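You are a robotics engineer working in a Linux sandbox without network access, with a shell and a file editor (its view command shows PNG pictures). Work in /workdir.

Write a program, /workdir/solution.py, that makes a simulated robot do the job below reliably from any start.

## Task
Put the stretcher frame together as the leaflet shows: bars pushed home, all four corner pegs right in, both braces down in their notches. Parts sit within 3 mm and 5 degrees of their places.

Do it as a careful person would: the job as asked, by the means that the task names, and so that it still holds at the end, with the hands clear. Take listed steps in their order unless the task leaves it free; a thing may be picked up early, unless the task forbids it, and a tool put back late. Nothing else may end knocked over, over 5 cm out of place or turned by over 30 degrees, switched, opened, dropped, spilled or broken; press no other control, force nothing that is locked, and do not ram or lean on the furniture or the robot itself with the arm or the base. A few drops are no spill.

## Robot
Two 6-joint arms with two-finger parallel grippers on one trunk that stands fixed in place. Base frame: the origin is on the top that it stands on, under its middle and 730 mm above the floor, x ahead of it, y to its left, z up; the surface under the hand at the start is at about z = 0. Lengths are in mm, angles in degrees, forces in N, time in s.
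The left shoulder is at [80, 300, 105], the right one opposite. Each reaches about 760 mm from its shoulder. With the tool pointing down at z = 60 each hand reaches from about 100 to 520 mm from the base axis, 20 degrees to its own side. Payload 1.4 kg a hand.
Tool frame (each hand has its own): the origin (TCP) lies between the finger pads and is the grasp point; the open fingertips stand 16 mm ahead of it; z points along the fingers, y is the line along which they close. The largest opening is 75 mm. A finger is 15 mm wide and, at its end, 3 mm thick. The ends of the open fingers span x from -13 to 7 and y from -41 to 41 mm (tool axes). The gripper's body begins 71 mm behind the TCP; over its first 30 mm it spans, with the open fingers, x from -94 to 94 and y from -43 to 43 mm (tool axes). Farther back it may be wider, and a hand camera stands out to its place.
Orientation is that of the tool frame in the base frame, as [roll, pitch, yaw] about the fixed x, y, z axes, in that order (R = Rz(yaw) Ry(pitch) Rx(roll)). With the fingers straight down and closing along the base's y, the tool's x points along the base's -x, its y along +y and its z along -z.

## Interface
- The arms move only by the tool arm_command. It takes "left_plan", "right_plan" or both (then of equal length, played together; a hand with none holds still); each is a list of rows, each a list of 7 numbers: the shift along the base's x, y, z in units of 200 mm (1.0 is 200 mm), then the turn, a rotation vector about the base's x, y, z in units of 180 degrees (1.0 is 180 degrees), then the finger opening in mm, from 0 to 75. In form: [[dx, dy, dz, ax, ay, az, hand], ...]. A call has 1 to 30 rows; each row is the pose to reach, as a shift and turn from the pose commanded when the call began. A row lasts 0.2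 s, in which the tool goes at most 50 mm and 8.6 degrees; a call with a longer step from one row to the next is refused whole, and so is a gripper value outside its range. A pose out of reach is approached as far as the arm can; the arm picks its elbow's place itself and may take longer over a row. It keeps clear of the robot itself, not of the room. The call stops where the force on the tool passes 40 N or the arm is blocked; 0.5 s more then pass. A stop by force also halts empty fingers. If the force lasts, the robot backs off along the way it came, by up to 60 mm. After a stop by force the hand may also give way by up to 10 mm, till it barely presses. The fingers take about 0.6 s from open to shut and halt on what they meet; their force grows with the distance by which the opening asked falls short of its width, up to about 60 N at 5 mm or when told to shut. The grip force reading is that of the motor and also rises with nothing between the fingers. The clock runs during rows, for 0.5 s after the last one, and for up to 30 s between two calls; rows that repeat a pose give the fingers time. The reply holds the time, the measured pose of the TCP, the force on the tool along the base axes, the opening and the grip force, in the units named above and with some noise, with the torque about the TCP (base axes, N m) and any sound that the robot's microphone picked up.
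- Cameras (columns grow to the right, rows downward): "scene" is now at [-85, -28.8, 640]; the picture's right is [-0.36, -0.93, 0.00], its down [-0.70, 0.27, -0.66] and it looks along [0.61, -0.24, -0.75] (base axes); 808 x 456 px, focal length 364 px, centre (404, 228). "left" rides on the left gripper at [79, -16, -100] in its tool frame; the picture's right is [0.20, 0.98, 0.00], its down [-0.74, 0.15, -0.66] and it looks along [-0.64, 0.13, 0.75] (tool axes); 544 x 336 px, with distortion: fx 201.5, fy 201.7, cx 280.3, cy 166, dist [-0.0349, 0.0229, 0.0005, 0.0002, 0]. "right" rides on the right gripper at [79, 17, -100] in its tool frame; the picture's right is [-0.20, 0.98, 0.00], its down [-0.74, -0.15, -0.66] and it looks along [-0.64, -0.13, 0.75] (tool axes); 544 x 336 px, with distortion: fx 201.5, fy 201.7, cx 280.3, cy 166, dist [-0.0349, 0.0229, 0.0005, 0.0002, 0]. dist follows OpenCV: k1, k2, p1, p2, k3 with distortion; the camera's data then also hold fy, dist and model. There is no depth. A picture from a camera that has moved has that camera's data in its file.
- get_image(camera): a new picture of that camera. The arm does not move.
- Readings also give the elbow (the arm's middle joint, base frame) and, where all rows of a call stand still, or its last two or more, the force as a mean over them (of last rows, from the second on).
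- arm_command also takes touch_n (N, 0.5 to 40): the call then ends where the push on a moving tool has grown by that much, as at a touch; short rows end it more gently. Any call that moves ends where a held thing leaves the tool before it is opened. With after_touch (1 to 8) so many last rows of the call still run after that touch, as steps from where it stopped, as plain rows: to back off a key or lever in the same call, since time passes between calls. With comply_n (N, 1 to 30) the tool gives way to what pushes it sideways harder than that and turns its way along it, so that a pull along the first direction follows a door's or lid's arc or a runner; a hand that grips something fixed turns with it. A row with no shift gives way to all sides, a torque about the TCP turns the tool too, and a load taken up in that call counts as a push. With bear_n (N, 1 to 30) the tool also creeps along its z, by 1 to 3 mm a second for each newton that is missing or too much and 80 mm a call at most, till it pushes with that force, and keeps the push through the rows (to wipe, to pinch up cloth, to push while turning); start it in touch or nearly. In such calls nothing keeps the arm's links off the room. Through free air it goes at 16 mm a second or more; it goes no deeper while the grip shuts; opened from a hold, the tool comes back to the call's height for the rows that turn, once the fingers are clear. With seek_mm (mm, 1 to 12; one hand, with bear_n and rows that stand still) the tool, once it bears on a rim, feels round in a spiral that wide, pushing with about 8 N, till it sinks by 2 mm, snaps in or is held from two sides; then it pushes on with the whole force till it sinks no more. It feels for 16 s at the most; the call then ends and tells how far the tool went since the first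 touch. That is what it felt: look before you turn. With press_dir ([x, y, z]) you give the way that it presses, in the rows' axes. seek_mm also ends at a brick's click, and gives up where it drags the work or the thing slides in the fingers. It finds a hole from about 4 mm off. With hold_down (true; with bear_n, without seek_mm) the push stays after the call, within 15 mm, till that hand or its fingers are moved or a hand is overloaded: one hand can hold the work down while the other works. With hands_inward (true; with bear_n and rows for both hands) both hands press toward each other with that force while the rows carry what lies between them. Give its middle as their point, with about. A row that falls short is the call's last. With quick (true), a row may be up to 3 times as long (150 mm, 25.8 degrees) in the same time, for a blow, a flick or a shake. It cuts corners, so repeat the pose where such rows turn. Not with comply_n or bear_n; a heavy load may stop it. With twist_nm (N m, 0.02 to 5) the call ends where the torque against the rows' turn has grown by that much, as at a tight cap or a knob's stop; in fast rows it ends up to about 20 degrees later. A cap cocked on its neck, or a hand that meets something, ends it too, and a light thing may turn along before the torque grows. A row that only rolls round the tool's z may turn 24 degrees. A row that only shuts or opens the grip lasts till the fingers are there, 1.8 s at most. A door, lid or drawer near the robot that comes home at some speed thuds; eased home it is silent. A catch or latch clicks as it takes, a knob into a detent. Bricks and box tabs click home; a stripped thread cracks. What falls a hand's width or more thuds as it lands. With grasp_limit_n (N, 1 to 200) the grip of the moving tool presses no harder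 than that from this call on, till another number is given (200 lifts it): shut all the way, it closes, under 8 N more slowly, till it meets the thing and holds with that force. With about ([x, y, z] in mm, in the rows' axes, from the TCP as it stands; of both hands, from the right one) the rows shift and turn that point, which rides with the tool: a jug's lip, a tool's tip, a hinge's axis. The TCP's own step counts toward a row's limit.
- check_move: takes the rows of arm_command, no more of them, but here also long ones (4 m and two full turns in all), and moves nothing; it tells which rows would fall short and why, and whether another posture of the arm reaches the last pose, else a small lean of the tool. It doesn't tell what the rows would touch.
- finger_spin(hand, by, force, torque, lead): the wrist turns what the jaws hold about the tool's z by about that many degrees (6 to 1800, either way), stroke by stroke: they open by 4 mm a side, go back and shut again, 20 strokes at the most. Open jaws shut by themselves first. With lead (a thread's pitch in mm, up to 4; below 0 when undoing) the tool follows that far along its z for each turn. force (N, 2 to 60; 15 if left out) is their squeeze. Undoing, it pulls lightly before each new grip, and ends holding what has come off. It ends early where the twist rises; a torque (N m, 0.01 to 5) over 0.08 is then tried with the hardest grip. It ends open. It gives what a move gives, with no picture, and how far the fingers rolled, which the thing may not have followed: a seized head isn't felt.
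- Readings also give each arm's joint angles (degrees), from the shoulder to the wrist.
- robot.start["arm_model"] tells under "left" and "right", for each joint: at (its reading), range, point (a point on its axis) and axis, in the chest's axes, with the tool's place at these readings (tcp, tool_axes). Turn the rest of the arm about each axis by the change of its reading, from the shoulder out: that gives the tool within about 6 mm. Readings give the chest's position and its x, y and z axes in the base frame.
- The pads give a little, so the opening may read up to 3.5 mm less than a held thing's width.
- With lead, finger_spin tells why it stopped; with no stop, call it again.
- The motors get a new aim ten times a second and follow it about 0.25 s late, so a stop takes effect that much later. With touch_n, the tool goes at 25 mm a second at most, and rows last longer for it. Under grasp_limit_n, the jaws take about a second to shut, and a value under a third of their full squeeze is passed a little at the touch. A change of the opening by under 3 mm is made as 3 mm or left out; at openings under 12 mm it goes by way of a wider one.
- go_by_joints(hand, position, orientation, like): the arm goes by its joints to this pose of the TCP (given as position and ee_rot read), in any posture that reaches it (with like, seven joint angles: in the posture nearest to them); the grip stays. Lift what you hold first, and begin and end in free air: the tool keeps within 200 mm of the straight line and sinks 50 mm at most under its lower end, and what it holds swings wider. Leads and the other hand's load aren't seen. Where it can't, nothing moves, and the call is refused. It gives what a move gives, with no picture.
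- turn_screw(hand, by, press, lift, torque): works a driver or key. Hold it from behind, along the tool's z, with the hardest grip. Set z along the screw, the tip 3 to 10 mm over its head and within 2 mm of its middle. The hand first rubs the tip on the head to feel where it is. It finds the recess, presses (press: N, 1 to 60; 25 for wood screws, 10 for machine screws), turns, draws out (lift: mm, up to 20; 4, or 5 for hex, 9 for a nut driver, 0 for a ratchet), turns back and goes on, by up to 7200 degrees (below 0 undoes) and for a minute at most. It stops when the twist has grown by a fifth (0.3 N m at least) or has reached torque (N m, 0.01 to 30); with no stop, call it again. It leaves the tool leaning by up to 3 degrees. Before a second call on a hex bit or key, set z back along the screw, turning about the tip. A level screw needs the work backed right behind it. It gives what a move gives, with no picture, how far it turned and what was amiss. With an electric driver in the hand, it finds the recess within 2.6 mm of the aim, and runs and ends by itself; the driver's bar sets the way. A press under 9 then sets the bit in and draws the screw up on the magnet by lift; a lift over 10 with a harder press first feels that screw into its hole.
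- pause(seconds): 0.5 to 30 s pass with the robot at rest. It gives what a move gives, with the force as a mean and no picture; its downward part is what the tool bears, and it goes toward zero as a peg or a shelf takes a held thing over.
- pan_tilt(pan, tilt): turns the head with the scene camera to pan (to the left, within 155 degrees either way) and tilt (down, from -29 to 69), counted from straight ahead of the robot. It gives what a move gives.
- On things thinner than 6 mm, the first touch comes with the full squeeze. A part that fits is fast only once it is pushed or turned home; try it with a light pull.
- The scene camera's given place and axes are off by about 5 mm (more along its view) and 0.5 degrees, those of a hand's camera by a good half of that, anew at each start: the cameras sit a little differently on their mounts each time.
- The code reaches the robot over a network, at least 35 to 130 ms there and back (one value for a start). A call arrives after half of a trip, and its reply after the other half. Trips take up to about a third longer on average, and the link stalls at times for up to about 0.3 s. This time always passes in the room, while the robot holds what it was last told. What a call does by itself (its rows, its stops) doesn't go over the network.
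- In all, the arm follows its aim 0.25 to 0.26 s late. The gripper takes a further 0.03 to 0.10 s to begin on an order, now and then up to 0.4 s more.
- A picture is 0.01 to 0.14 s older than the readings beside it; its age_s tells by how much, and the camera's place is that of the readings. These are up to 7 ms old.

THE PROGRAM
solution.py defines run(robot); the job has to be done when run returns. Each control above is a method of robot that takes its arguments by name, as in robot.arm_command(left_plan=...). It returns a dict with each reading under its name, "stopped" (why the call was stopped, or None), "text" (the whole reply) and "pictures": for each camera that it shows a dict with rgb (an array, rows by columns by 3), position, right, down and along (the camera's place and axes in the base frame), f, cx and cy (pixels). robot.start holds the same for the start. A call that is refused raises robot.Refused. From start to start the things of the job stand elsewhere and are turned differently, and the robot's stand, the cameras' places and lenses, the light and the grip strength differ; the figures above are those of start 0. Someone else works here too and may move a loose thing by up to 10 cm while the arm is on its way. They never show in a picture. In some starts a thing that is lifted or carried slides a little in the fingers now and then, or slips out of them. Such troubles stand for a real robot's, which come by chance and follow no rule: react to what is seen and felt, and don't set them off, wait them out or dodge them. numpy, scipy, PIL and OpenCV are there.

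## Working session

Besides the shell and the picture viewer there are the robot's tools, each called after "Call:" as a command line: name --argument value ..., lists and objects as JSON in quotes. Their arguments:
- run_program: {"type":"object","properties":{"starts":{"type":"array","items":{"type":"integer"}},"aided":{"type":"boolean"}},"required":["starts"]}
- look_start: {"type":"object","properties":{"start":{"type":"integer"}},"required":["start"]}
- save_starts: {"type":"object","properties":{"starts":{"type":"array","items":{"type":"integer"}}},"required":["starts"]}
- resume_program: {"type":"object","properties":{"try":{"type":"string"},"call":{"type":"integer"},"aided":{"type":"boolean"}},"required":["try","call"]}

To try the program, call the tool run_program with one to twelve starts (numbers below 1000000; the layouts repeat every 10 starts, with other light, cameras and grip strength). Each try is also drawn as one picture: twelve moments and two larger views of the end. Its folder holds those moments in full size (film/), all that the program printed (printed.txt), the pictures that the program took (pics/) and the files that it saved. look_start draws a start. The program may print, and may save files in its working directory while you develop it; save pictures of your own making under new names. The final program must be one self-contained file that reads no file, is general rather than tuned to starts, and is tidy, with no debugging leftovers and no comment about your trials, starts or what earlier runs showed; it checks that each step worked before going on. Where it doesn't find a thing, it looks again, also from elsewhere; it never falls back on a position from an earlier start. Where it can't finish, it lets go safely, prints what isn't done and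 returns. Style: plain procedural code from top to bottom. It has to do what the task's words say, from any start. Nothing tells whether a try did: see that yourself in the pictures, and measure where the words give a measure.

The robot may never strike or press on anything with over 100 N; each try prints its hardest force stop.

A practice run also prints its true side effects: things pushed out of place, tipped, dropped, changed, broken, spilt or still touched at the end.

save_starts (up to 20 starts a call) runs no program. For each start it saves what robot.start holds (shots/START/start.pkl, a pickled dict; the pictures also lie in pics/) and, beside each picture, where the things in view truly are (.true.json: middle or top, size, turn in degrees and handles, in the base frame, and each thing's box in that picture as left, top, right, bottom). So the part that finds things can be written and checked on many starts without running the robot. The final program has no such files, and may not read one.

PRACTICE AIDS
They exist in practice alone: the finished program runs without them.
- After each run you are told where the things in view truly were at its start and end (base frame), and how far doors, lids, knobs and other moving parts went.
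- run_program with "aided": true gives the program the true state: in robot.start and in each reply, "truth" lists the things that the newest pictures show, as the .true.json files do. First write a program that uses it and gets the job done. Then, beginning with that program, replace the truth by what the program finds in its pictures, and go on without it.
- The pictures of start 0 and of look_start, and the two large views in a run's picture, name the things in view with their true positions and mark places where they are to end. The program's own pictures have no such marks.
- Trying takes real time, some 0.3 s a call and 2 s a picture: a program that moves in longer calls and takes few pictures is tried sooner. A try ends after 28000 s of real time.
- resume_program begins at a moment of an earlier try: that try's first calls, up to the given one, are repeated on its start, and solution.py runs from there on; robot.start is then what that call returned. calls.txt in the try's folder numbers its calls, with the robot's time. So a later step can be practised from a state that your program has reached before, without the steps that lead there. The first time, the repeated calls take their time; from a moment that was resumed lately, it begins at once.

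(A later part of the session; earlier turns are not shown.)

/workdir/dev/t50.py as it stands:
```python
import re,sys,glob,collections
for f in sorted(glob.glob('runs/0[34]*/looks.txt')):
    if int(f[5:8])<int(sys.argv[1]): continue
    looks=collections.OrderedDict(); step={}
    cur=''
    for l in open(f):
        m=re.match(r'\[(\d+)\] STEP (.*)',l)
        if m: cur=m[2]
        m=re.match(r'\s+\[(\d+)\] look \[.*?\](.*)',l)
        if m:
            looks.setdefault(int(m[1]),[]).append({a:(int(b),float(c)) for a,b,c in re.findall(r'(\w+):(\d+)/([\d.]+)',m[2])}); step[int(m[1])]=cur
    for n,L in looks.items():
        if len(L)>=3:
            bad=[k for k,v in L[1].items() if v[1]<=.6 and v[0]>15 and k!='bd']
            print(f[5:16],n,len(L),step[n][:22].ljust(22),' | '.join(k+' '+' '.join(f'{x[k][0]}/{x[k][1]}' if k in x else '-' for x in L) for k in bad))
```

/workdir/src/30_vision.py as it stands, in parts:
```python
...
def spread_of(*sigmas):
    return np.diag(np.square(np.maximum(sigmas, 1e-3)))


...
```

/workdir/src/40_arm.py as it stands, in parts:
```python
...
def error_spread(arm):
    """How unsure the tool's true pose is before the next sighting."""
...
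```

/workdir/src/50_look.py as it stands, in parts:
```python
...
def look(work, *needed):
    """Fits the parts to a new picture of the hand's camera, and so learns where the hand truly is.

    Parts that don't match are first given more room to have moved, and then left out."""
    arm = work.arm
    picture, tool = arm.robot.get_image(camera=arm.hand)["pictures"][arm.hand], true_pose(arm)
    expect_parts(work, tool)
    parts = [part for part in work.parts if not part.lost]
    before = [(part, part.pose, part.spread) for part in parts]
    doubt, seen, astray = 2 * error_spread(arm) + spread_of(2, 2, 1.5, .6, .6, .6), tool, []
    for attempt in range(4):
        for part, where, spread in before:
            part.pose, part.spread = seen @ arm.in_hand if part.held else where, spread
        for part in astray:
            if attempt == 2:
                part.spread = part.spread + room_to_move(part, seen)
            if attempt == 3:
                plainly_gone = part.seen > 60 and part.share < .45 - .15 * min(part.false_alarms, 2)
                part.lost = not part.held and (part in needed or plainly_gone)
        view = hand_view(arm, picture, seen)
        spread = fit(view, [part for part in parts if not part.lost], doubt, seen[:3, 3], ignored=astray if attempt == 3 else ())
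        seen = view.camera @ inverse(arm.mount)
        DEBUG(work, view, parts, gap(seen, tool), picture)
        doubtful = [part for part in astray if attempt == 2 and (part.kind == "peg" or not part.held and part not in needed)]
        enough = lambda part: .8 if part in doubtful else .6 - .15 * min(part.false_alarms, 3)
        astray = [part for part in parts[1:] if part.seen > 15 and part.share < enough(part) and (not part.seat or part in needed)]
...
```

Call:
run_program --starts '[94,96,97,99,100,101,102,103,105,108,112,115]'

```text
start 94: the program ran to its end; ended at 868 s after 507 calls; force stops 0; side effects: none; picture: runs/048_start94/film.png
truly, at the start (base frame, mm): long stretcher bar middle [250.0, -305.0, 23.0], turned 90.0 degrees; long stretcher bar middle [375.0, -680.0, 23.0], turned -179.0 degrees; short stretcher bar middle [385.0, -530.0, 23.0], turned 88.0 degrees; short stretcher bar middle [365.0, -80.0, 23.0], turned 92.0 degrees; short cross brace middle [375.0, -605.0, 18.0], turned 180.0 degrees; long cross brace middle [375.0, -5.0, 18.0], turned 180.0 degrees; corner peg middle [460.0, 80.0, 32.0], turned 90.0 degrees; corner peg middle [410.0, 80.0, 32.0], turned 90.0 degrees; corner peg middle [360.0, 80.0, 32.0], turned 90.0 degrees; corner peg middle [310.0, 80.0, 32.0], turned 90.0 degrees; work board middle [375.0, -305.0, 6.0], turned 90.0 degrees; peg holder middle [385.0, 80.0, 24.0], turned 90.0 degrees
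truly, at the end (base frame, mm): long stretcher bar middle [251.0, -305.0, 23.0], turned 90.0 degrees; long stretcher bar middle [455.0, -305.0, 23.0], turned 90.0 degrees; short stretcher bar middle [353.0, -437.0, 23.0], turned 90.0 degrees; short stretcher bar middle [354.0, -173.0, 23.0], turned 90.0 degrees; short cross brace middle [354.0, -305.0, 28.0], turned 180.0 degrees; long cross brace middle [354.0, -306.0, 28.0], turned 90.0 degrees; corner peg middle [455.0, -437.0, 30.0], turned 26.0 degrees; corner peg middle [456.0, -173.0, 30.0], turned 55.0 degrees; corner peg middle [251.0, -437.0, 30.0], turned 14.0 degrees; corner peg middle [252.0, -173.0, 30.0], turned 75.0 degrees; peg holder middle [388.0, 83.0, 24.0], turned 88.0 degrees; work board middle [375.0, -305.0, 6.0], turned 90.0 degrees; leaflet middle [23.0, -642.0, 133.0], turned 96.0 degrees
[506] The frame is together.

start 96: the program ran to its end; ended at 816 s after 491 calls; force stops 0; side effects: none; picture: runs/048_start96/film.png
truly, at the start (base frame, mm): long stretcher bar middle [249.0, -296.0, 23.0], turned 91.0 degrees; long stretcher bar middle [380.0, -669.0, 23.0], turned -178.0 degrees; short stretcher bar middle [387.0, -519.0, 23.0], turned 89.0 degrees; short stretcher bar middle [360.0, -69.0, 23.0], turned 93.0 degrees; short cross brace middle [379.0, -594.0, 18.0], turned -179.0 degrees; long cross brace middle [369.0, 6.0, 18.0], turned -179.0 degrees; corner peg middle [452.0, 93.0, 32.0], turned 91.0 degrees; corner peg middle [402.0, 92.0, 32.0], turned 91.0 degrees; corner peg middle [352.0, 91.0, 32.0], turned 91.0 degrees; corner peg middle [302.0, 90.0, 32.0], turned 91.0 degrees; work board middle [374.0, -294.0, 6.0], turned 91.0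 degrees; peg holder middle [377.0, 91.0, 24.0], turned 91.0 degrees
truly, at the end (base frame, mm): long stretcher bar middle [249.0, -297.0, 23.0], turned 91.0 degrees; long stretcher bar middle [452.0, -293.0, 23.0], turned 91.0 degrees; short stretcher bar middle [353.0, -427.0, 23.0], turned 91.0 degrees; short stretcher bar middle [348.0, -163.0, 23.0], turned 91.0 degrees; short cross brace middle [350.0, -296.0, 28.0], turned -179.0 degrees; long cross brace middle [351.0, -296.0, 28.0], turned 91.0 degrees; corner peg middle [455.0, -425.0, 30.0], turned 29.0 degrees; corner peg middle [450.0, -161.0, 30.0], turned 59.0 degrees; corner peg middle [251.0, -429.0, 30.0], turned 3.0 degrees; corner peg middle [246.0, -165.0, 30.0], turned 75.0 degrees; peg holder middle [379.0, 99.0, 24.0], turned 90.0 degrees; work board middle [374.0, -294.0, 6.0], turned 91.0 degrees; leaflet middle [39.0, -645.0, 133.0], turned 84.0 degrees
[490] The frame is together.

start 97: the program ran to its end; ended at 947 s after 566 calls; force stops 0; side effects: none; picture: runs/048_start97/film.png
truly, at the start (base frame, mm): long stretcher bar middle [247.0, -304.0, 23.0], turned 90.0 degrees; long stretcher bar middle [372.0, -679.0, 23.0], turned -179.0 degrees; short stretcher bar middle [382.0, -529.0, 23.0], turned 88.0 degrees; short stretcher bar middle [363.0, -79.0, 23.0], turned 92.0 degrees; short cross brace middle [372.0, -604.0, 18.0], turned 180.0 degrees; long cross brace middle [373.0, -4.0, 18.0], turned 180.0 degrees; corner peg middle [458.0, 80.0, 32.0], turned 90.0 degrees; corner peg middle [408.0, 81.0, 32.0], turned 90.0 degrees; corner peg middle [358.0, 81.0, 32.0], turned 90.0 degrees; corner peg middle [308.0, 81.0, 32.0], turned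 90.0 degrees; leaflet middle [29.0, -624.0, 133.0], turned 78.0 degrees; peg holder middle [383.0, 81.0, 24.0], turned 90.0 degrees; work board middle [372.0, -304.0, 6.0], turned 90.0 degrees
truly, at the end (base frame, mm): long stretcher bar middle [245.0, -306.0, 23.0], turned 90.0 degrees; long stretcher bar middle [449.0, -306.0, 23.0], turned 90.0 degrees; short stretcher bar middle [347.0, -438.0, 23.0], turned 90.0 degrees; short stretcher bar middle [347.0, -174.0, 23.0], turned 90.0 degrees; short cross brace middle [347.0, -307.0, 28.0], turned -180.0 degrees; long cross brace middle [347.0, -307.0, 28.0], turned 90.0 degrees; corner peg middle [449.0, -438.0, 30.0], turned 25.0 degrees; corner peg middle [449.0, -174.0, 30.0], turned 57.0 degrees; corner peg middle [245.0, -438.0, 30.0], turned 8.0 degrees; corner peg middle [246.0, -174.0, 30.0], turned 75.0 degrees; peg holder middle [384.0, 83.0, 24.0], turned 88.0 degrees; work board middle [372.0, -304.0, 6.0], turned 90.0 degrees; leaflet middle [29.0, -624.0, 133.0], turned 78.0 degrees
[565] The frame is together.

start 99: the program ran to its end; ended at 931 s after 547 calls; force stops 0; side effects: none; picture: runs/048_start99/film.png
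truly, at the start (base frame, mm): long stretcher bar middle [250.0, -305.0, 23.0], turned 90.0 degrees; long stretcher bar middle [375.0, -680.0, 23.0], turned -179.0 degrees; short stretcher bar middle [385.0, -530.0, 23.0], turned 88.0 degrees; short stretcher bar middle [365.0, -80.0, 23.0], turned 92.0 degrees; short cross brace middle [375.0, -605.0, 18.0], turned 180.0 degrees; long cross brace middle [375.0, -5.0, 18.0], turned 180.0 degrees; corner peg middle [460.0, 80.0, 32.0], turned 90.0 degrees; corner peg middle [410.0, 80.0, 32.0], turned 90.0 degrees; corner peg middle [360.0, 80.0, 32.0], turned 90.0 degrees; corner peg middle [310.0, 80.0, 32.0], turned 90.0 degrees; leaflet middle [45.0, -662.0, 133.0], turned 88.0 degrees; peg holder middle [385.0, 80.0, 24.0], turned 90.0 degrees; work board middle [375.0, -305.0, 6.0], turned 90.0 degrees
truly, at the end (base frame, mm): long stretcher bar middle [249.0, -306.0, 23.0], turned 90.0 degrees; long stretcher bar middle [454.0, -306.0, 23.0], turned 90.0 degrees; short stretcher bar middle [351.0, -438.0, 23.0], turned 90.0 degrees; short stretcher bar middle [351.0, -174.0, 23.0], turned 90.0 degrees; short cross brace middle [351.0, -307.0, 28.0], turned -180.0 degrees; long cross brace middle [351.0, -307.0, 28.0], turned 90.0 degrees; corner peg middle [453.0, -438.0, 30.0], turned 28.0 degrees; corner peg middle [453.0, -174.0, 30.0], turned 56.0 degrees; corner peg middle [250.0, -438.0, 30.0], turned 5.0 degrees; corner peg middle [249.0, -174.0, 30.0], turned 67.0 degrees; peg holder middle [387.0, 81.0, 24.0], turned 90.0 degrees; work board middle [375.0, -305.0, 6.0], turned 90.0 degrees; leaflet middle [45.0, -662.0, 133.0], turned 88.0 degrees
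[96] Trouble: the long bar isn't where it was
[107] found A [ 255.1 -299.7  -89.5] -> [ 256.5 -299.2  -89.8] 12.0 [84.1 78.1 84.  84.9 85.8 86.5 82.5 84.5]
[546] The frame is together.

start 100: the program ran to its end; ended at 1265 s after 770 calls; force stops 0; side effects: none; picture: runs/048_start100/film.png
truly, at the start (base frame, mm): long stretcher bar middle [250.0, -305.0, 23.0], turned 90.0 degrees; long stretcher bar middle [375.0, -680.0, 23.0], turned -179.0 degrees; short stretcher bar middle [385.0, -530.0, 23.0], turned 88.0 degrees; short stretcher bar middle [365.0, -80.0, 23.0], turned 92.0 degrees; short cross brace middle [375.0, -605.0, 18.0], turned 180.0 degrees; long cross brace middle [375.0, -5.0, 18.0], turned 180.0 degrees; corner peg middle [460.0, 80.0, 32.0], turned 90.0 degrees; corner peg middle [410.0, 80.0, 32.0], turned 90.0 degrees; corner peg middle [360.0, 80.0, 32.0], turned 90.0 degrees; corner peg middle [310.0, 80.0, 32.0], turned 90.0 degrees; leaflet middle [17.0, -629.0, 133.0], turned 89.0 degrees; peg holder middle [385.0, 80.0, 24.0], turned 90.0 degrees; work board middle [375.0, -305.0, 6.0], turned 90.0 degrees
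truly, at the end (base frame, mm): long stretcher bar middle [246.0, -309.0, 23.0], turned 90.0 degrees; long stretcher bar middle [450.0, -309.0, 23.0], turned 90.0 degrees; short stretcher bar middle [348.0, -441.0, 23.0], turned 90.0 degrees; short stretcher bar middle [348.0, -177.0, 23.0], turned 90.0 degrees; short cross brace middle [348.0, -309.0, 28.0], turned -180.0 degrees; long cross brace middle [348.0, -310.0, 28.0], turned 90.0 degrees; corner peg middle [450.0, -441.0, 30.0], turned 26.0 degrees; corner peg middle [450.0, -177.0, 30.0], turned 59.0 degrees; corner peg middle [246.0, -441.0, 30.0], turned 9.0 degrees; corner peg middle [246.0, -177.0, 30.0], turned 75.0 degrees; peg holder middle [385.0, 81.0, 24.0], turned 89.0 degrees; work board middle [375.0, -305.0, 6.0], turned 90.0 degrees; leaflet middle [17.0, -629.0, 133.0], turned 89.0 degrees
[36] Trouble: the right arm stopped: what it held has slipped out
[47] found S0 [ 392.6 -173.5    0.3] -> [ 383.3 -173.9   -1.5] 18.0 [ 55.6 144.2 147.3 145.   58.9 146.  147.3 148. ]
[769] The frame is together.

start 101: the program ran to its end; ended at 1020 s after 603 calls; force stops 0; side effects: none; picture: runs/048_start101/film.png
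truly, at the start (base frame, mm): long stretcher bar middle [251.0, -314.0, 23.0], turned 89.0 degrees; long stretcher bar middle [369.0, -691.0, 23.0], turned 180.0 degrees; short stretcher bar middle [382.0, -542.0, 23.0], turned 87.0 degrees; short stretcher bar middle [371.0, -91.0, 23.0], turned 91.0 degrees; short cross brace middle [371.0, -616.0, 18.0], turned 179.0 degrees; long cross brace middle [382.0, -16.0, 18.0], turned 179.0 degrees; corner peg middle [469.0, 67.0, 32.0], turned 89.0 degrees; corner peg middle [419.0, 68.0, 32.0], turned 89.0 degrees; corner peg middle [369.0, 69.0, 32.0], turned 89.0 degrees; corner peg middle [319.0, 70.0, 32.0], turned 89.0 degrees; work board middle [376.0, -316.0, 6.0], turned 89.0 degrees; peg holder middle [394.0, 68.0, 24.0], turned 89.0 degrees
truly, at the end (base frame, mm): long stretcher bar middle [251.0, -314.0, 23.0], turned 89.0 degrees; long stretcher bar middle [456.0, -318.0, 23.0], turned 89.0 degrees; short stretcher bar middle [351.0, -448.0, 23.0], turned 89.0 degrees; short stretcher bar middle [355.0, -184.0, 23.0], turned 89.0 degrees; short cross brace middle [353.0, -317.0, 28.0], turned 179.0 degrees; long cross brace middle [353.0, -317.0, 28.0], turned 89.0 degrees; corner peg middle [453.0, -450.0, 30.0], turned 14.0 degrees; corner peg middle [458.0, -186.0, 30.0], turned 45.0 degrees; corner peg middle [249.0, -446.0, 30.0], turned 3.0 degrees; corner peg middle [254.0, -182.0, 30.0], turned 74.0 degrees; peg holder middle [396.0, 70.0, 24.0], turned 89.0 degrees; work board middle [376.0, -316.0, 6.0], turned 89.0 degrees; leaflet middle [24.0, -613.0, 133.0], turned 89.0 degrees
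[602] The frame is together.

start 102: the program ran to its end; ended at 1090 s after 651 calls; force stops 0; side effects: none; picture: runs/048_start102/film.png
truly, at the start (base frame, mm): long stretcher bar middle [254.0, -312.0, 23.0], turned 90.0 degrees; long stretcher bar middle [382.0, -686.0, 23.0], turned -179.0 degrees; short stretcher bar middle [391.0, -536.0, 23.0], turned 88.0 degrees; short stretcher bar middle [368.0, -86.0, 23.0], turned 92.0 degrees; short cross brace middle [381.0, -611.0, 18.0], turned -180.0 degrees; long cross brace middle [377.0, -11.0, 18.0], turned -180.0 degrees; corner peg middle [462.0, 75.0, 32.0], turned 90.0 degrees; corner peg middle [412.0, 75.0, 32.0], turned 90.0 degrees; corner peg middle [362.0, 74.0, 32.0], turned 90.0 degrees; corner peg middle [312.0, 74.0, 32.0], turned 90.0 degrees; work board middle [379.0, -311.0, 6.0], turned 90.0 degrees; peg holder middle [387.0, 74.0, 24.0], turned 90.0 degrees
truly, at the end (base frame, mm): long stretcher bar middle [253.0, -312.0, 23.0], turned 91.0 degrees; long stretcher bar middle [457.0, -309.0, 23.0], turned 91.0 degrees; short stretcher bar middle [356.0, -442.0, 23.0], turned 91.0 degrees; short stretcher bar middle [353.0, -178.0, 23.0], turned 91.0 degrees; short cross brace middle [355.0, -311.0, 28.0], turned -179.0 degrees; long cross brace middle [355.0, -311.0, 28.0], turned 91.0 degrees; corner peg middle [459.0, -441.0, 30.0], turned 30.0 degrees; corner peg middle [456.0, -177.0, 30.0], turned 59.0 degrees; corner peg middle [255.0, -444.0, 30.0], turned 0.0 degrees; corner peg middle [252.0, -179.0, 30.0], turned 72.0 degrees; peg holder middle [392.0, 75.0, 24.0], turned 89.0 degrees; work board middle [379.0, -311.0, 6.0], turned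 90.0 degrees; leaflet middle [45.0, -623.0, 133.0], turned 84.0 degrees
[650] The frame is together.

start 103: the program ran to its end; ended at 1028 s after 624 calls; force stops 0; side effects: none; picture: runs/048_start103/film.png
truly, at the start (base frame, mm): long stretcher bar middle [250.0, -305.0, 23.0], turned 90.0 degrees; long stretcher bar middle [375.0, -680.0, 23.0], turned -179.0 degrees; short stretcher bar middle [385.0, -530.0, 23.0], turned 88.0 degrees; short stretcher bar middle [365.0, -80.0, 23.0], turned 92.0 degrees; short cross brace middle [375.0, -605.0, 18.0], turned 180.0 degrees; long cross brace middle [375.0, -5.0, 18.0], turned 180.0 degrees; corner peg middle [460.0, 80.0, 32.0], turned 90.0 degrees; corner peg middle [410.0, 80.0, 32.0], turned 90.0 degrees; corner peg middle [360.0, 80.0, 32.0], turned 90.0 degrees; corner peg middle [310.0, 80.0, 32.0], turned 90.0 degrees; work board middle [375.0, -305.0, 6.0], turned 90.0 degrees; peg holder middle [385.0, 80.0, 24.0], turned 90.0 degrees
truly, at the end (base frame, mm): long stretcher bar middle [249.0, -311.0, 23.0], turned 89.0 degrees; long stretcher bar middle [454.0, -314.0, 23.0], turned 89.0 degrees; short stretcher bar middle [349.0, -444.0, 23.0], turned 89.0 degrees; short stretcher bar middle [353.0, -180.0, 23.0], turned 89.0 degrees; short cross brace middle [351.0, -312.0, 28.0], turned 179.0 degrees; long cross brace middle [351.0, -313.0, 28.0], turned 89.0 degrees; corner peg middle [451.0, -445.0, 30.0], turned 26.0 degrees; corner peg middle [455.0, -181.0, 30.0], turned 59.0 degrees; corner peg middle [247.0, -442.0, 30.0], turned 2.0 degrees; corner peg middle [251.0, -178.0, 30.0], turned 74.0 degrees; peg holder middle [387.0, 81.0, 24.0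], turned 89.0 degrees; work board middle [375.0, -305.0, 6.0], turned 90.0 degrees; leaflet middle [65.0, -661.0, 133.0], turned 95.0 degrees
[16] Trouble: the short bar isn't where it was
[27] found S0 [362.2 -78.8   1.7] -> [ 397.4 -139.7    5. ] 12.0 [-269.2  149.5  149.4  157.8  149.4]
[623] The frame is together.

start 105: the program ran to its end; ended at 1104 s after 659 calls; force stops 0; side effects: none; picture: runs/048_start105/film.png
truly, at the start (base frame, mm): long stretcher bar middle [306.0, -292.0, 23.0], turned 90.0 degrees; long stretcher bar middle [433.0, -666.0, 23.0], turned -179.0 degrees; short stretcher bar middle [442.0, -516.0, 23.0], turned 88.0 degrees; short stretcher bar middle [419.0, -66.0, 23.0], turned 92.0 degrees; short cross brace middle [433.0, -591.0, 18.0], turned -180.0 degrees; long cross brace middle [428.0, 9.0, 18.0], turned -180.0 degrees; corner peg middle [513.0, 94.0, 32.0], turned 90.0 degrees; corner peg middle [463.0, 94.0, 32.0], turned 90.0 degrees; corner peg middle [413.0, 93.0, 32.0], turned 90.0 degrees; corner peg middle [363.0, 93.0, 32.0], turned 90.0 degrees; leaflet middle [83.0, -636.0, 133.0], turned 101.0 degrees; peg holder middle [438.0, 94.0, 24.0], turned 90.0 degrees; work board middle [431.0, -291.0, 6.0], turned 90.0 degrees; tape measure middle [-145.0, -885.0, 33.0], turned -70.0 degrees
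truly, at the end (base frame, mm): long stretcher bar middle [274.0, -290.0, 23.0], turned 91.0 degrees; long stretcher bar middle [479.0, -287.0, 23.0], turned 91.0 degrees; short stretcher bar middle [379.0, -420.0, 23.0], turned 91.0 degrees; short stretcher bar middle [374.0, -156.0, 23.0], turned 91.0 degrees; short cross brace middle [377.0, -289.0, 28.0], turned -179.0 degrees; long cross brace middle [377.0, -289.0, 28.0], turned 91.0 degrees; corner peg middle [481.0, -419.0, 30.0], turned 37.0 degrees; corner peg middle [476.0, -154.0, 30.0], turned 72.0 degrees; corner peg middle [277.0, -422.0, 30.0], turned 16.0 degrees; corner peg middle [273.0, -158.0, 30.0], turned 76.0 degrees; peg holder middle [441.0, 95.0, 24.0], turned 91.0 degrees; leaflet middle [83.0, -636.0, 133.0], turned 101.0 degrees; work board middle [431.0, -291.0, 6.0], turned 90.0 degrees
[114] Trouble: the right arm stopped: what it held has slipped out
[126] found S1 [ 451.2 -514.1   -1.6] -> [ 449.7 -513.5   -1.6] 12.0 [130.4 125.7]
[658] The frame is together.

start 108: the program ran to its end; ended at 1262 s after 769 calls; force stops 0; side effects: none; picture: runs/048_start108/film.png
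truly, at the start (base frame, mm): long stretcher bar middle [296.0, -297.0, 23.0], turned 90.0 degrees; long stretcher bar middle [424.0, -671.0, 23.0], turned -179.0 degrees; short stretcher bar middle [433.0, -521.0, 23.0], turned 88.0 degrees; short stretcher bar middle [410.0, -71.0, 23.0], turned 92.0 degrees; short cross brace middle [424.0, -596.0, 18.0], turned -180.0 degrees; long cross brace middle [419.0, 4.0, 18.0], turned -180.0 degrees; corner peg middle [503.0, 89.0, 32.0], turned 90.0 degrees; corner peg middle [453.0, 89.0, 32.0], turned 90.0 degrees; corner peg middle [403.0, 89.0, 32.0], turned 90.0 degrees; corner peg middle [353.0, 88.0, 32.0], turned 90.0 degrees; leaflet middle [65.0, -634.0, 133.0], turned 94.0 degrees; peg holder middle [428.0, 89.0, 24.0], turned 90.0 degrees; work board middle [421.0, -296.0, 6.0], turned 90.0 degrees; tape measure middle [-145.0, -885.0, 33.0], turned -70.0 degrees
truly, at the end (base frame, mm): long stretcher bar middle [273.0, -297.0, 23.0], turned 90.0 degrees; long stretcher bar middle [477.0, -296.0, 23.0], turned 90.0 degrees; short stretcher bar middle [375.0, -428.0, 23.0], turned 90.0 degrees; short stretcher bar middle [374.0, -164.0, 23.0], turned 90.0 degrees; short cross brace middle [375.0, -297.0, 28.0], turned -180.0 degrees; long cross brace middle [374.0, -298.0, 28.0], turned 90.0 degrees; corner peg middle [477.0, -428.0, 30.0], turned 32.0 degrees; corner peg middle [476.0, -164.0, 30.0], turned 71.0 degrees; corner peg middle [274.0, -429.0, 30.0], turned 12.0 degrees; corner peg middle [272.0, -165.0, 30.0], turned 75.0 degrees; peg holder middle [429.0, 93.0, 24.0], turned 91.0 degrees; leaflet middle [65.0, -634.0, 133.0], turned 94.0 degrees; work board middle [421.0, -296.0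, 6.0], turned 90.0 degrees
[768] The frame is together.

start 112: the program ran to its end; ended at 1163 s after 697 calls; force stops 0; side effects: none; picture: runs/048_start112/film.png
truly, at the start (base frame, mm): long stretcher bar middle [254.0, -312.0, 23.0], turned 90.0 degrees; long stretcher bar middle [382.0, -686.0, 23.0], turned -179.0 degrees; short stretcher bar middle [391.0, -536.0, 23.0], turned 88.0 degrees; short stretcher bar middle [368.0, -86.0, 23.0], turned 92.0 degrees; short cross brace middle [381.0, -611.0, 18.0], turned -180.0 degrees; long cross brace middle [377.0, -11.0, 18.0], turned -180.0 degrees; corner peg middle [462.0, 75.0, 32.0], turned 90.0 degrees; corner peg middle [412.0, 75.0, 32.0], turned 90.0 degrees; corner peg middle [362.0, 74.0, 32.0], turned 90.0 degrees; corner peg middle [312.0, 74.0, 32.0], turned 90.0 degrees; work board middle [379.0, -311.0, 6.0], turned 90.0 degrees; peg holder middle [387.0, 74.0, 24.0], turned 90.0 degrees
truly, at the end (base frame, mm): long stretcher bar middle [255.0, -314.0, 23.0], turned 90.0 degrees; long stretcher bar middle [460.0, -313.0, 23.0], turned 90.0 degrees; short stretcher bar middle [358.0, -445.0, 23.0], turned 90.0 degrees; short stretcher bar middle [359.0, -182.0, 23.0], turned 90.0 degrees; short cross brace middle [358.0, -313.0, 28.0], turned -180.0 degrees; long cross brace middle [358.0, -313.0, 28.0], turned 90.0 degrees; corner peg middle [459.0, -445.0, 30.0], turned 26.0 degrees; corner peg middle [460.0, -181.0, 30.0], turned 62.0 degrees; corner peg middle [255.0, -446.0, 30.0], turned 11.0 degrees; corner peg middle [256.0, -181.0, 30.0], turned 75.0 degrees; peg holder middle [388.0, 77.0, 24.0], turned 90.0 degrees; work board middle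 [379.0, -311.0, 6.0], turned 90.0 degrees; leaflet middle [45.0, -623.0, 133.0], turned 84.0 degrees
[555] Trouble: the right arm stopped: what it held has slipped out
[566] found sb [ 357.9 -474.9    0.3] -> [ 354.6 -527.3   -2.6] 12.0 [  0.9   1.4  16.4  21.9 117.1]
[696] The frame is together.

start 115: the program ran to its end; ended at 910 s after 539 calls; force stops 0; side effects: none; picture: runs/048_start115/film.png
truly, at the start (base frame, mm): long stretcher bar middle [306.0, -292.0, 23.0], turned 90.0 degrees; long stretcher bar middle [433.0, -666.0, 23.0], turned -179.0 degrees; short stretcher bar middle [442.0, -516.0, 23.0], turned 88.0 degrees; short stretcher bar middle [419.0, -66.0, 23.0], turned 92.0 degrees; short cross brace middle [433.0, -591.0, 18.0], turned -180.0 degrees; long cross brace middle [428.0, 9.0, 18.0], turned -180.0 degrees; corner peg middle [513.0, 94.0, 32.0], turned 90.0 degrees; corner peg middle [463.0, 94.0, 32.0], turned 90.0 degrees; corner peg middle [413.0, 93.0, 32.0], turned 90.0 degrees; corner peg middle [363.0, 93.0, 32.0], turned 90.0 degrees; leaflet middle [83.0, -636.0, 133.0], turned 101.0 degrees; peg holder middle [438.0, 94.0, 24.0], turned 90.0 degrees; work board middle [431.0, -291.0, 6.0], turned 90.0 degrees; tape measure middle [-145.0, -885.0, 33.0], turned -70.0 degrees
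truly, at the end (base frame, mm): long stretcher bar middle [277.0, -292.0, 23.0], turned 90.0 degrees; long stretcher bar middle [481.0, -291.0, 23.0], turned 90.0 degrees; short stretcher bar middle [380.0, -423.0, 23.0], turned 90.0 degrees; short stretcher bar middle [379.0, -159.0, 23.0], turned 90.0 degrees; short cross brace middle [379.0, -292.0, 28.0], turned -180.0 degrees; long cross brace middle [379.0, -292.0, 28.0], turned 90.0 degrees; corner peg middle [482.0, -423.0, 30.0], turned 33.0 degrees; corner peg middle [480.0, -158.0, 30.0], turned 63.0 degrees; corner peg middle [278.0, -424.0, 30.0], turned 14.0 degrees; corner peg middle [276.0, -160.0, 30.0], turned 75.0 degrees; peg holder middle [441.0, 92.0, 24.0], turned 90.0 degrees; leaflet middle [83.0, -636.0, 133.0], turned 101.0 degrees; work board middle [431.0, -291.0, 6.0], turned 90.0 degrees
[538] The frame is together.
```

View /workdir/runs/048_start112/film.png

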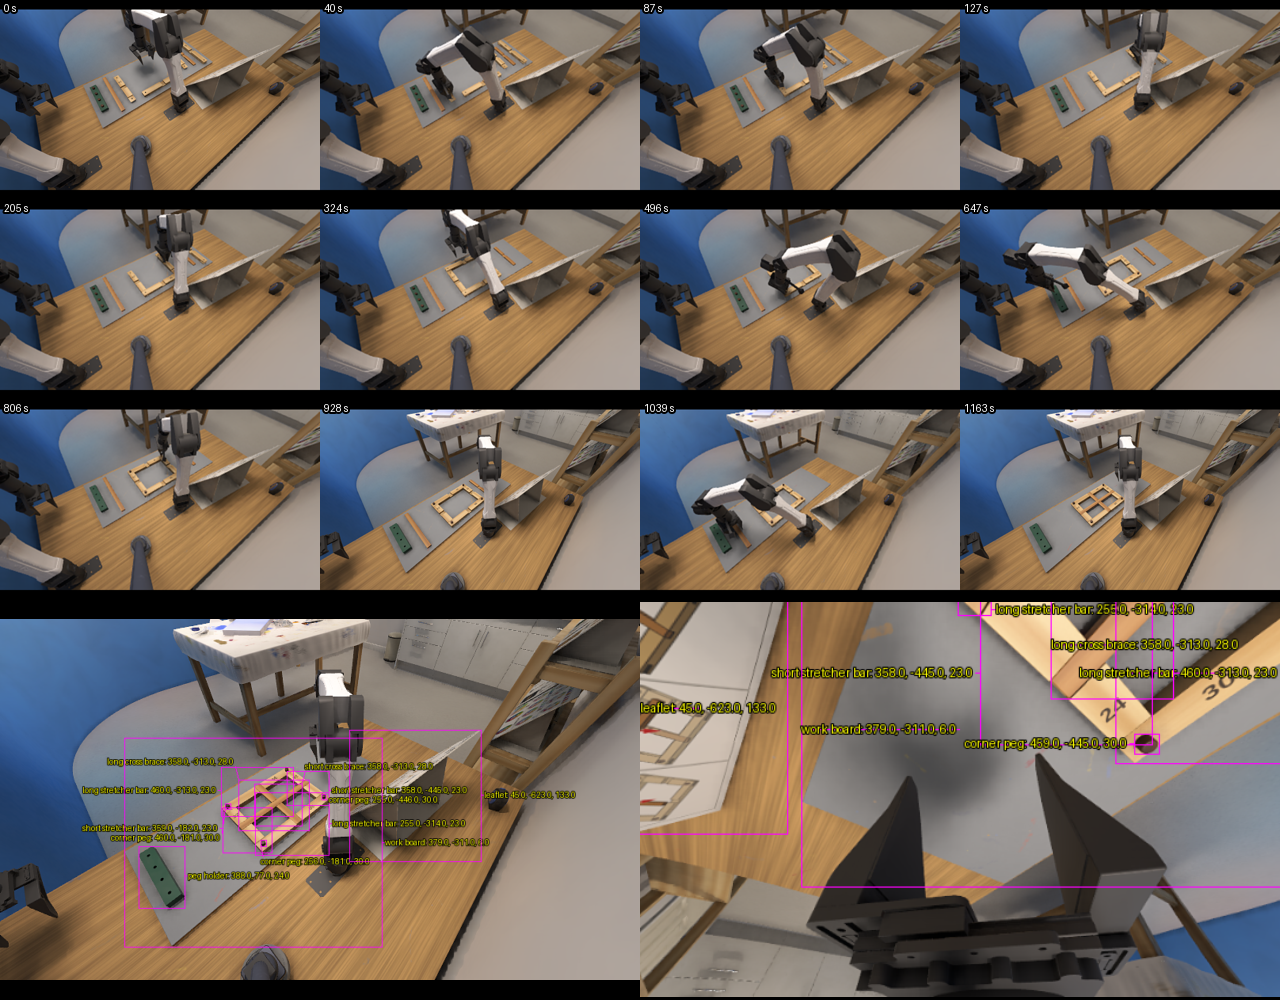

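```bash
cd /workdir; mkdir -p bak/src_048_ok12; cp src/* bak/src_048_ok12/; ./mkfinal; python3 dev/t50.py 48; grep -n -B12 -A6 "Trouble" runs/048_start112/looks.txt | cut -c1-200
```

```text
1984 solution.py
048_start10 461 3 a corner peg isn't in  lb 148/1.0 148/0.6 147/1.0
048_start10 579 3 the long brace isn't d h 115/0.6 115/0.6 110/0.9
048_start10 16 4 a short bar isn't home S0 160/0.0 160/0.0 160/0.0 160/0.0
048_start10 216 3 the second long bar is B 102/0.4 102/0.4 114/1.0
048_start10 146 4 a short bar isn't home S1 129/0.4 129/0.4 123/0.5 -
048_start10 149 3 a short bar isn't home S1 119/0.2 119/0.2 155/1.0
048_start11 187 3 the second long bar is B 107/0.5 107/0.5 111/1.0
048_start11 494 3 the long brace isn't d h 113/0.4 113/0.4 105/1.0
048_start96 145 3 the second long bar is B 128/0.5 129/0.5 118/1.0
048_start96 225 3 a corner peg isn't in  h 75/0.4 75/0.4 74/1.0
048_start99 65 4 a short bar isn't home A 91/0.5 91/0.5 96/0.6 -
048_start99 67 4 a short bar isn't home A 87/0.5 86/0.5 87/0.5 -
048_start99 74 4 a short bar isn't home A 59/0.6 59/0.6 66/0.3 66/0.3
194-  [526] look [-0.6 -0.1 -0.1 -0.1  0.1 -0.1] bd:35/1.0 B:84/0.8 A:37/1.0 S1:234/1.0 sb:43/1.0 p0:35/1.0 p2:40/0.7
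195-  [531] look [0.3 0.4 0.2 0.2 0.  0. ] bd:34/1.0 B:85/0.8 A:34/1.0 S1:233/1.0 sb:42/1.0 p0:35/1.0 p2:39/0.7
196-  [536] look [ 0.3 -0.7 -0.3 -0.   0.1 -0. ] bd:80/1.0 B:95/1.0 A:183/1.0 S0:142/1.0 S1:92/1.0 sb:147/1.0 p1:20/1.0 p2:34/1.0
197-  [538] look [-0.4 -0.5  0.5  0.   0.1 -0. ] bd:65/1.0 B:41/1.0 A:224/1.0 S0:104/1.0 lb:113/0.9 S1:100/1.0 sb:121/1.0 p0:15/1.0 p1:17/1.0 p2:33/1.0 p3:36/1.0
198-[538] frame A [ 246.1 -309.1  -89.9] S0 [0.13, -0.35, -0.15] S1 [0.13, -0.28, -0.15] B [0.48, 0.51, -0.17]
199-[538] gaps [-0.1 -0.1  0.   0.1] [ 0.1  0.8  0.1 -0. ] 0.5
200-  [540] look [ 1.3  0.4 -1.1  0.2  0.   0. ] bd:64/1.0 B:54/1.0 S1:158/1.0 sb:134/1.0 p0:28/1.0
201-  [543] look [ 0.3  0.3 -0.1  0.   0.2 -0. ] bd:62/1.0 B:38/1.0 S1:128/1.0 sb:185/1.0 p0:29/1.0
202-  [545] look [ 0.2 -0.3  0.3  0.   0.  -0. ] bd:62/1.0 B:36/1.0 S1:118/1.0 sb:160/1.0 p0:29/1.0
203-  [550] look [ 0.4 -0.2  0.1 -0.1 -0.  -0. ] bd:59/1.0 B:30/1.0 S1:97/1.0 sb:167/1.0 p0:30/1.0
204-  [552] look [ 0.4  0.3  0.  -0.1 -0.1  0. ] bd:65/1.0 B:29/1.0 S1:97/1.0 sb:81/1.0 p0:30/1.0
205-  [554] look [ 0.4  0.2 -0.  -0.   0.1  0. ] bd:68/1.0 B:54/1.0 S1:158/1.0 sb:83/1.0 p0:28/1.0
206:[555] Trouble: the right arm stopped: what it held has slipped out
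207-[566] found sb [ 357.9 -474.9    0.3] -> [ 354.6 -527.3   -2.6] 12.0 [  0.9   1.4  16.4  21.9 117.1]
208-  [568] look [-2.  -0.7 -0.   0.1 -0.2 -0.1] bd:79/1.0 B:146/0.9 S0:112/0.7 lb:107/1.0 h:29/0.9 p1:18/1.0
209-  [570] look [-0.3 -1.  -0.2  0.1  0.1 -0.1] B:100/1.0 A:87/1.0 S0:105/0.9 lb:188/1.0 S1:156/1.0 sb:109/1.0 h:62/1.0 p0:18/1.0 p3:35/1.0
210-  [572] look [ 0.2 -1.  -0.2 -0.  -0.1 -0. ] bd:100/1.0 B:155/1.0 A:59/1.0 S0:120/1.0 S1:98/0.9 sb:135/1.0 p1:28/1.0 p2:33/1.0
211-  [574] look [-0.4  0.2 -0.2  0.1 -0.1 -0. ] bd:68/1.0 B:106/1.0 S1:88/1.0 sb:116/1.0 p0:28/1.0
212-[574] STEP the short brace isn't down
```

```bash
cd /workdir; python3 - <<'EOF'
def sub(f,a,b):
    s=open(f).read(); assert s.count(a)==1,(f,a); open(f,'w').write(s.replace(a,b))
f='src/50_look.py'
sub(f,'''seen, astray = 2 * error_spread(arm) + spread_of(2, 2, 1.5, .6, .6, .6), tool, []
''','''seen, astray = 2 * error_spread(arm) + spread_of(2, 2, 1.5, .6, .6, .6), tool, []
    best_share = dict.fromkeys(parts, 0)
''')
sub(f,'''        for part in astray:
            if attempt == 2:''','''        for part in astray:
            best_share[part] = max(best_share[part], part.share)
            if attempt == 2:''')
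sub(f,'part.seen > 60 and part.share < .45','part.seen > 60 and best_share[part] < .45')
EOF
sed -n '/^def look(/,/^def post/p' src/50_look.py; ./mk e4
```

```text
def look(work, *needed):
    """Fits the parts to a new picture of the hand's camera, and so learns where the hand truly is.

    Parts that don't match are first given more room to have moved, and then left out."""
    arm = work.arm
    picture, tool = arm.robot.get_image(camera=arm.hand)["pictures"][arm.hand], true_pose(arm)
    expect_parts(work, tool)
    parts = [part for part in work.parts if not part.lost]
    before = [(part, part.pose, part.spread) for part in parts]
    doubt, seen, astray = 2 * error_spread(arm) + spread_of(2, 2, 1.5, .6, .6, .6), tool, []
    best_share = dict.fromkeys(parts, 0)
    for attempt in range(4):
        for part, where, spread in before:
            part.pose, part.spread = seen @ arm.in_hand if part.held else where, spread
        for part in astray:
            best_share[part] = max(best_share[part], part.share)
            if attempt == 2:
                part.spread = part.spread + room_to_move(part, seen)
            if attempt == 3:
                plainly_gone = part.seen > 60 and best_share[part] < .45 - .15 * min(part.false_alarms, 2)
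                part.lost = not part.held and (part in needed or plainly_gone)
        view = hand_view(arm, picture, seen)
        spread = fit(view, [part for part in parts if not part.lost], doubt, seen[:3, 3], ignored=astray if attempt == 3 else ())
        seen = view.camera @ inverse(arm.mount)
        DEBUG(work, view, parts, gap(seen, tool), picture)
        doubtful = [part for part in astray if attempt == 2 and (part.kind == "peg" or not part.held and part not in needed)]
        enough = lambda part: .8 if part in doubtful else .6 - .15 * min(part.false_alarms, 3)
        astray = [part for part in parts[1:] if part.seen > 15 and part.share < enough(part) and (not part.seat or part in needed)]
        if not astray:
            break
    if sum(part.seen * part.share for part in parts if not part.held and not part.lost) < 40:
        raise Trouble("the hand's camera shows too little of what should be there")
    learn_error(arm, seen, spread)
    if arm.load:
        arm.in_hand = inverse(seen) @ arm.load.pose
    for part in needed:
        if part.lost:
            if part.seat and not part.seat[0].lost:
                part.seat = None
            raise Trouble(f"the {part.kind} isn't where it was")


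def post(work, bearing, reach=330):
```

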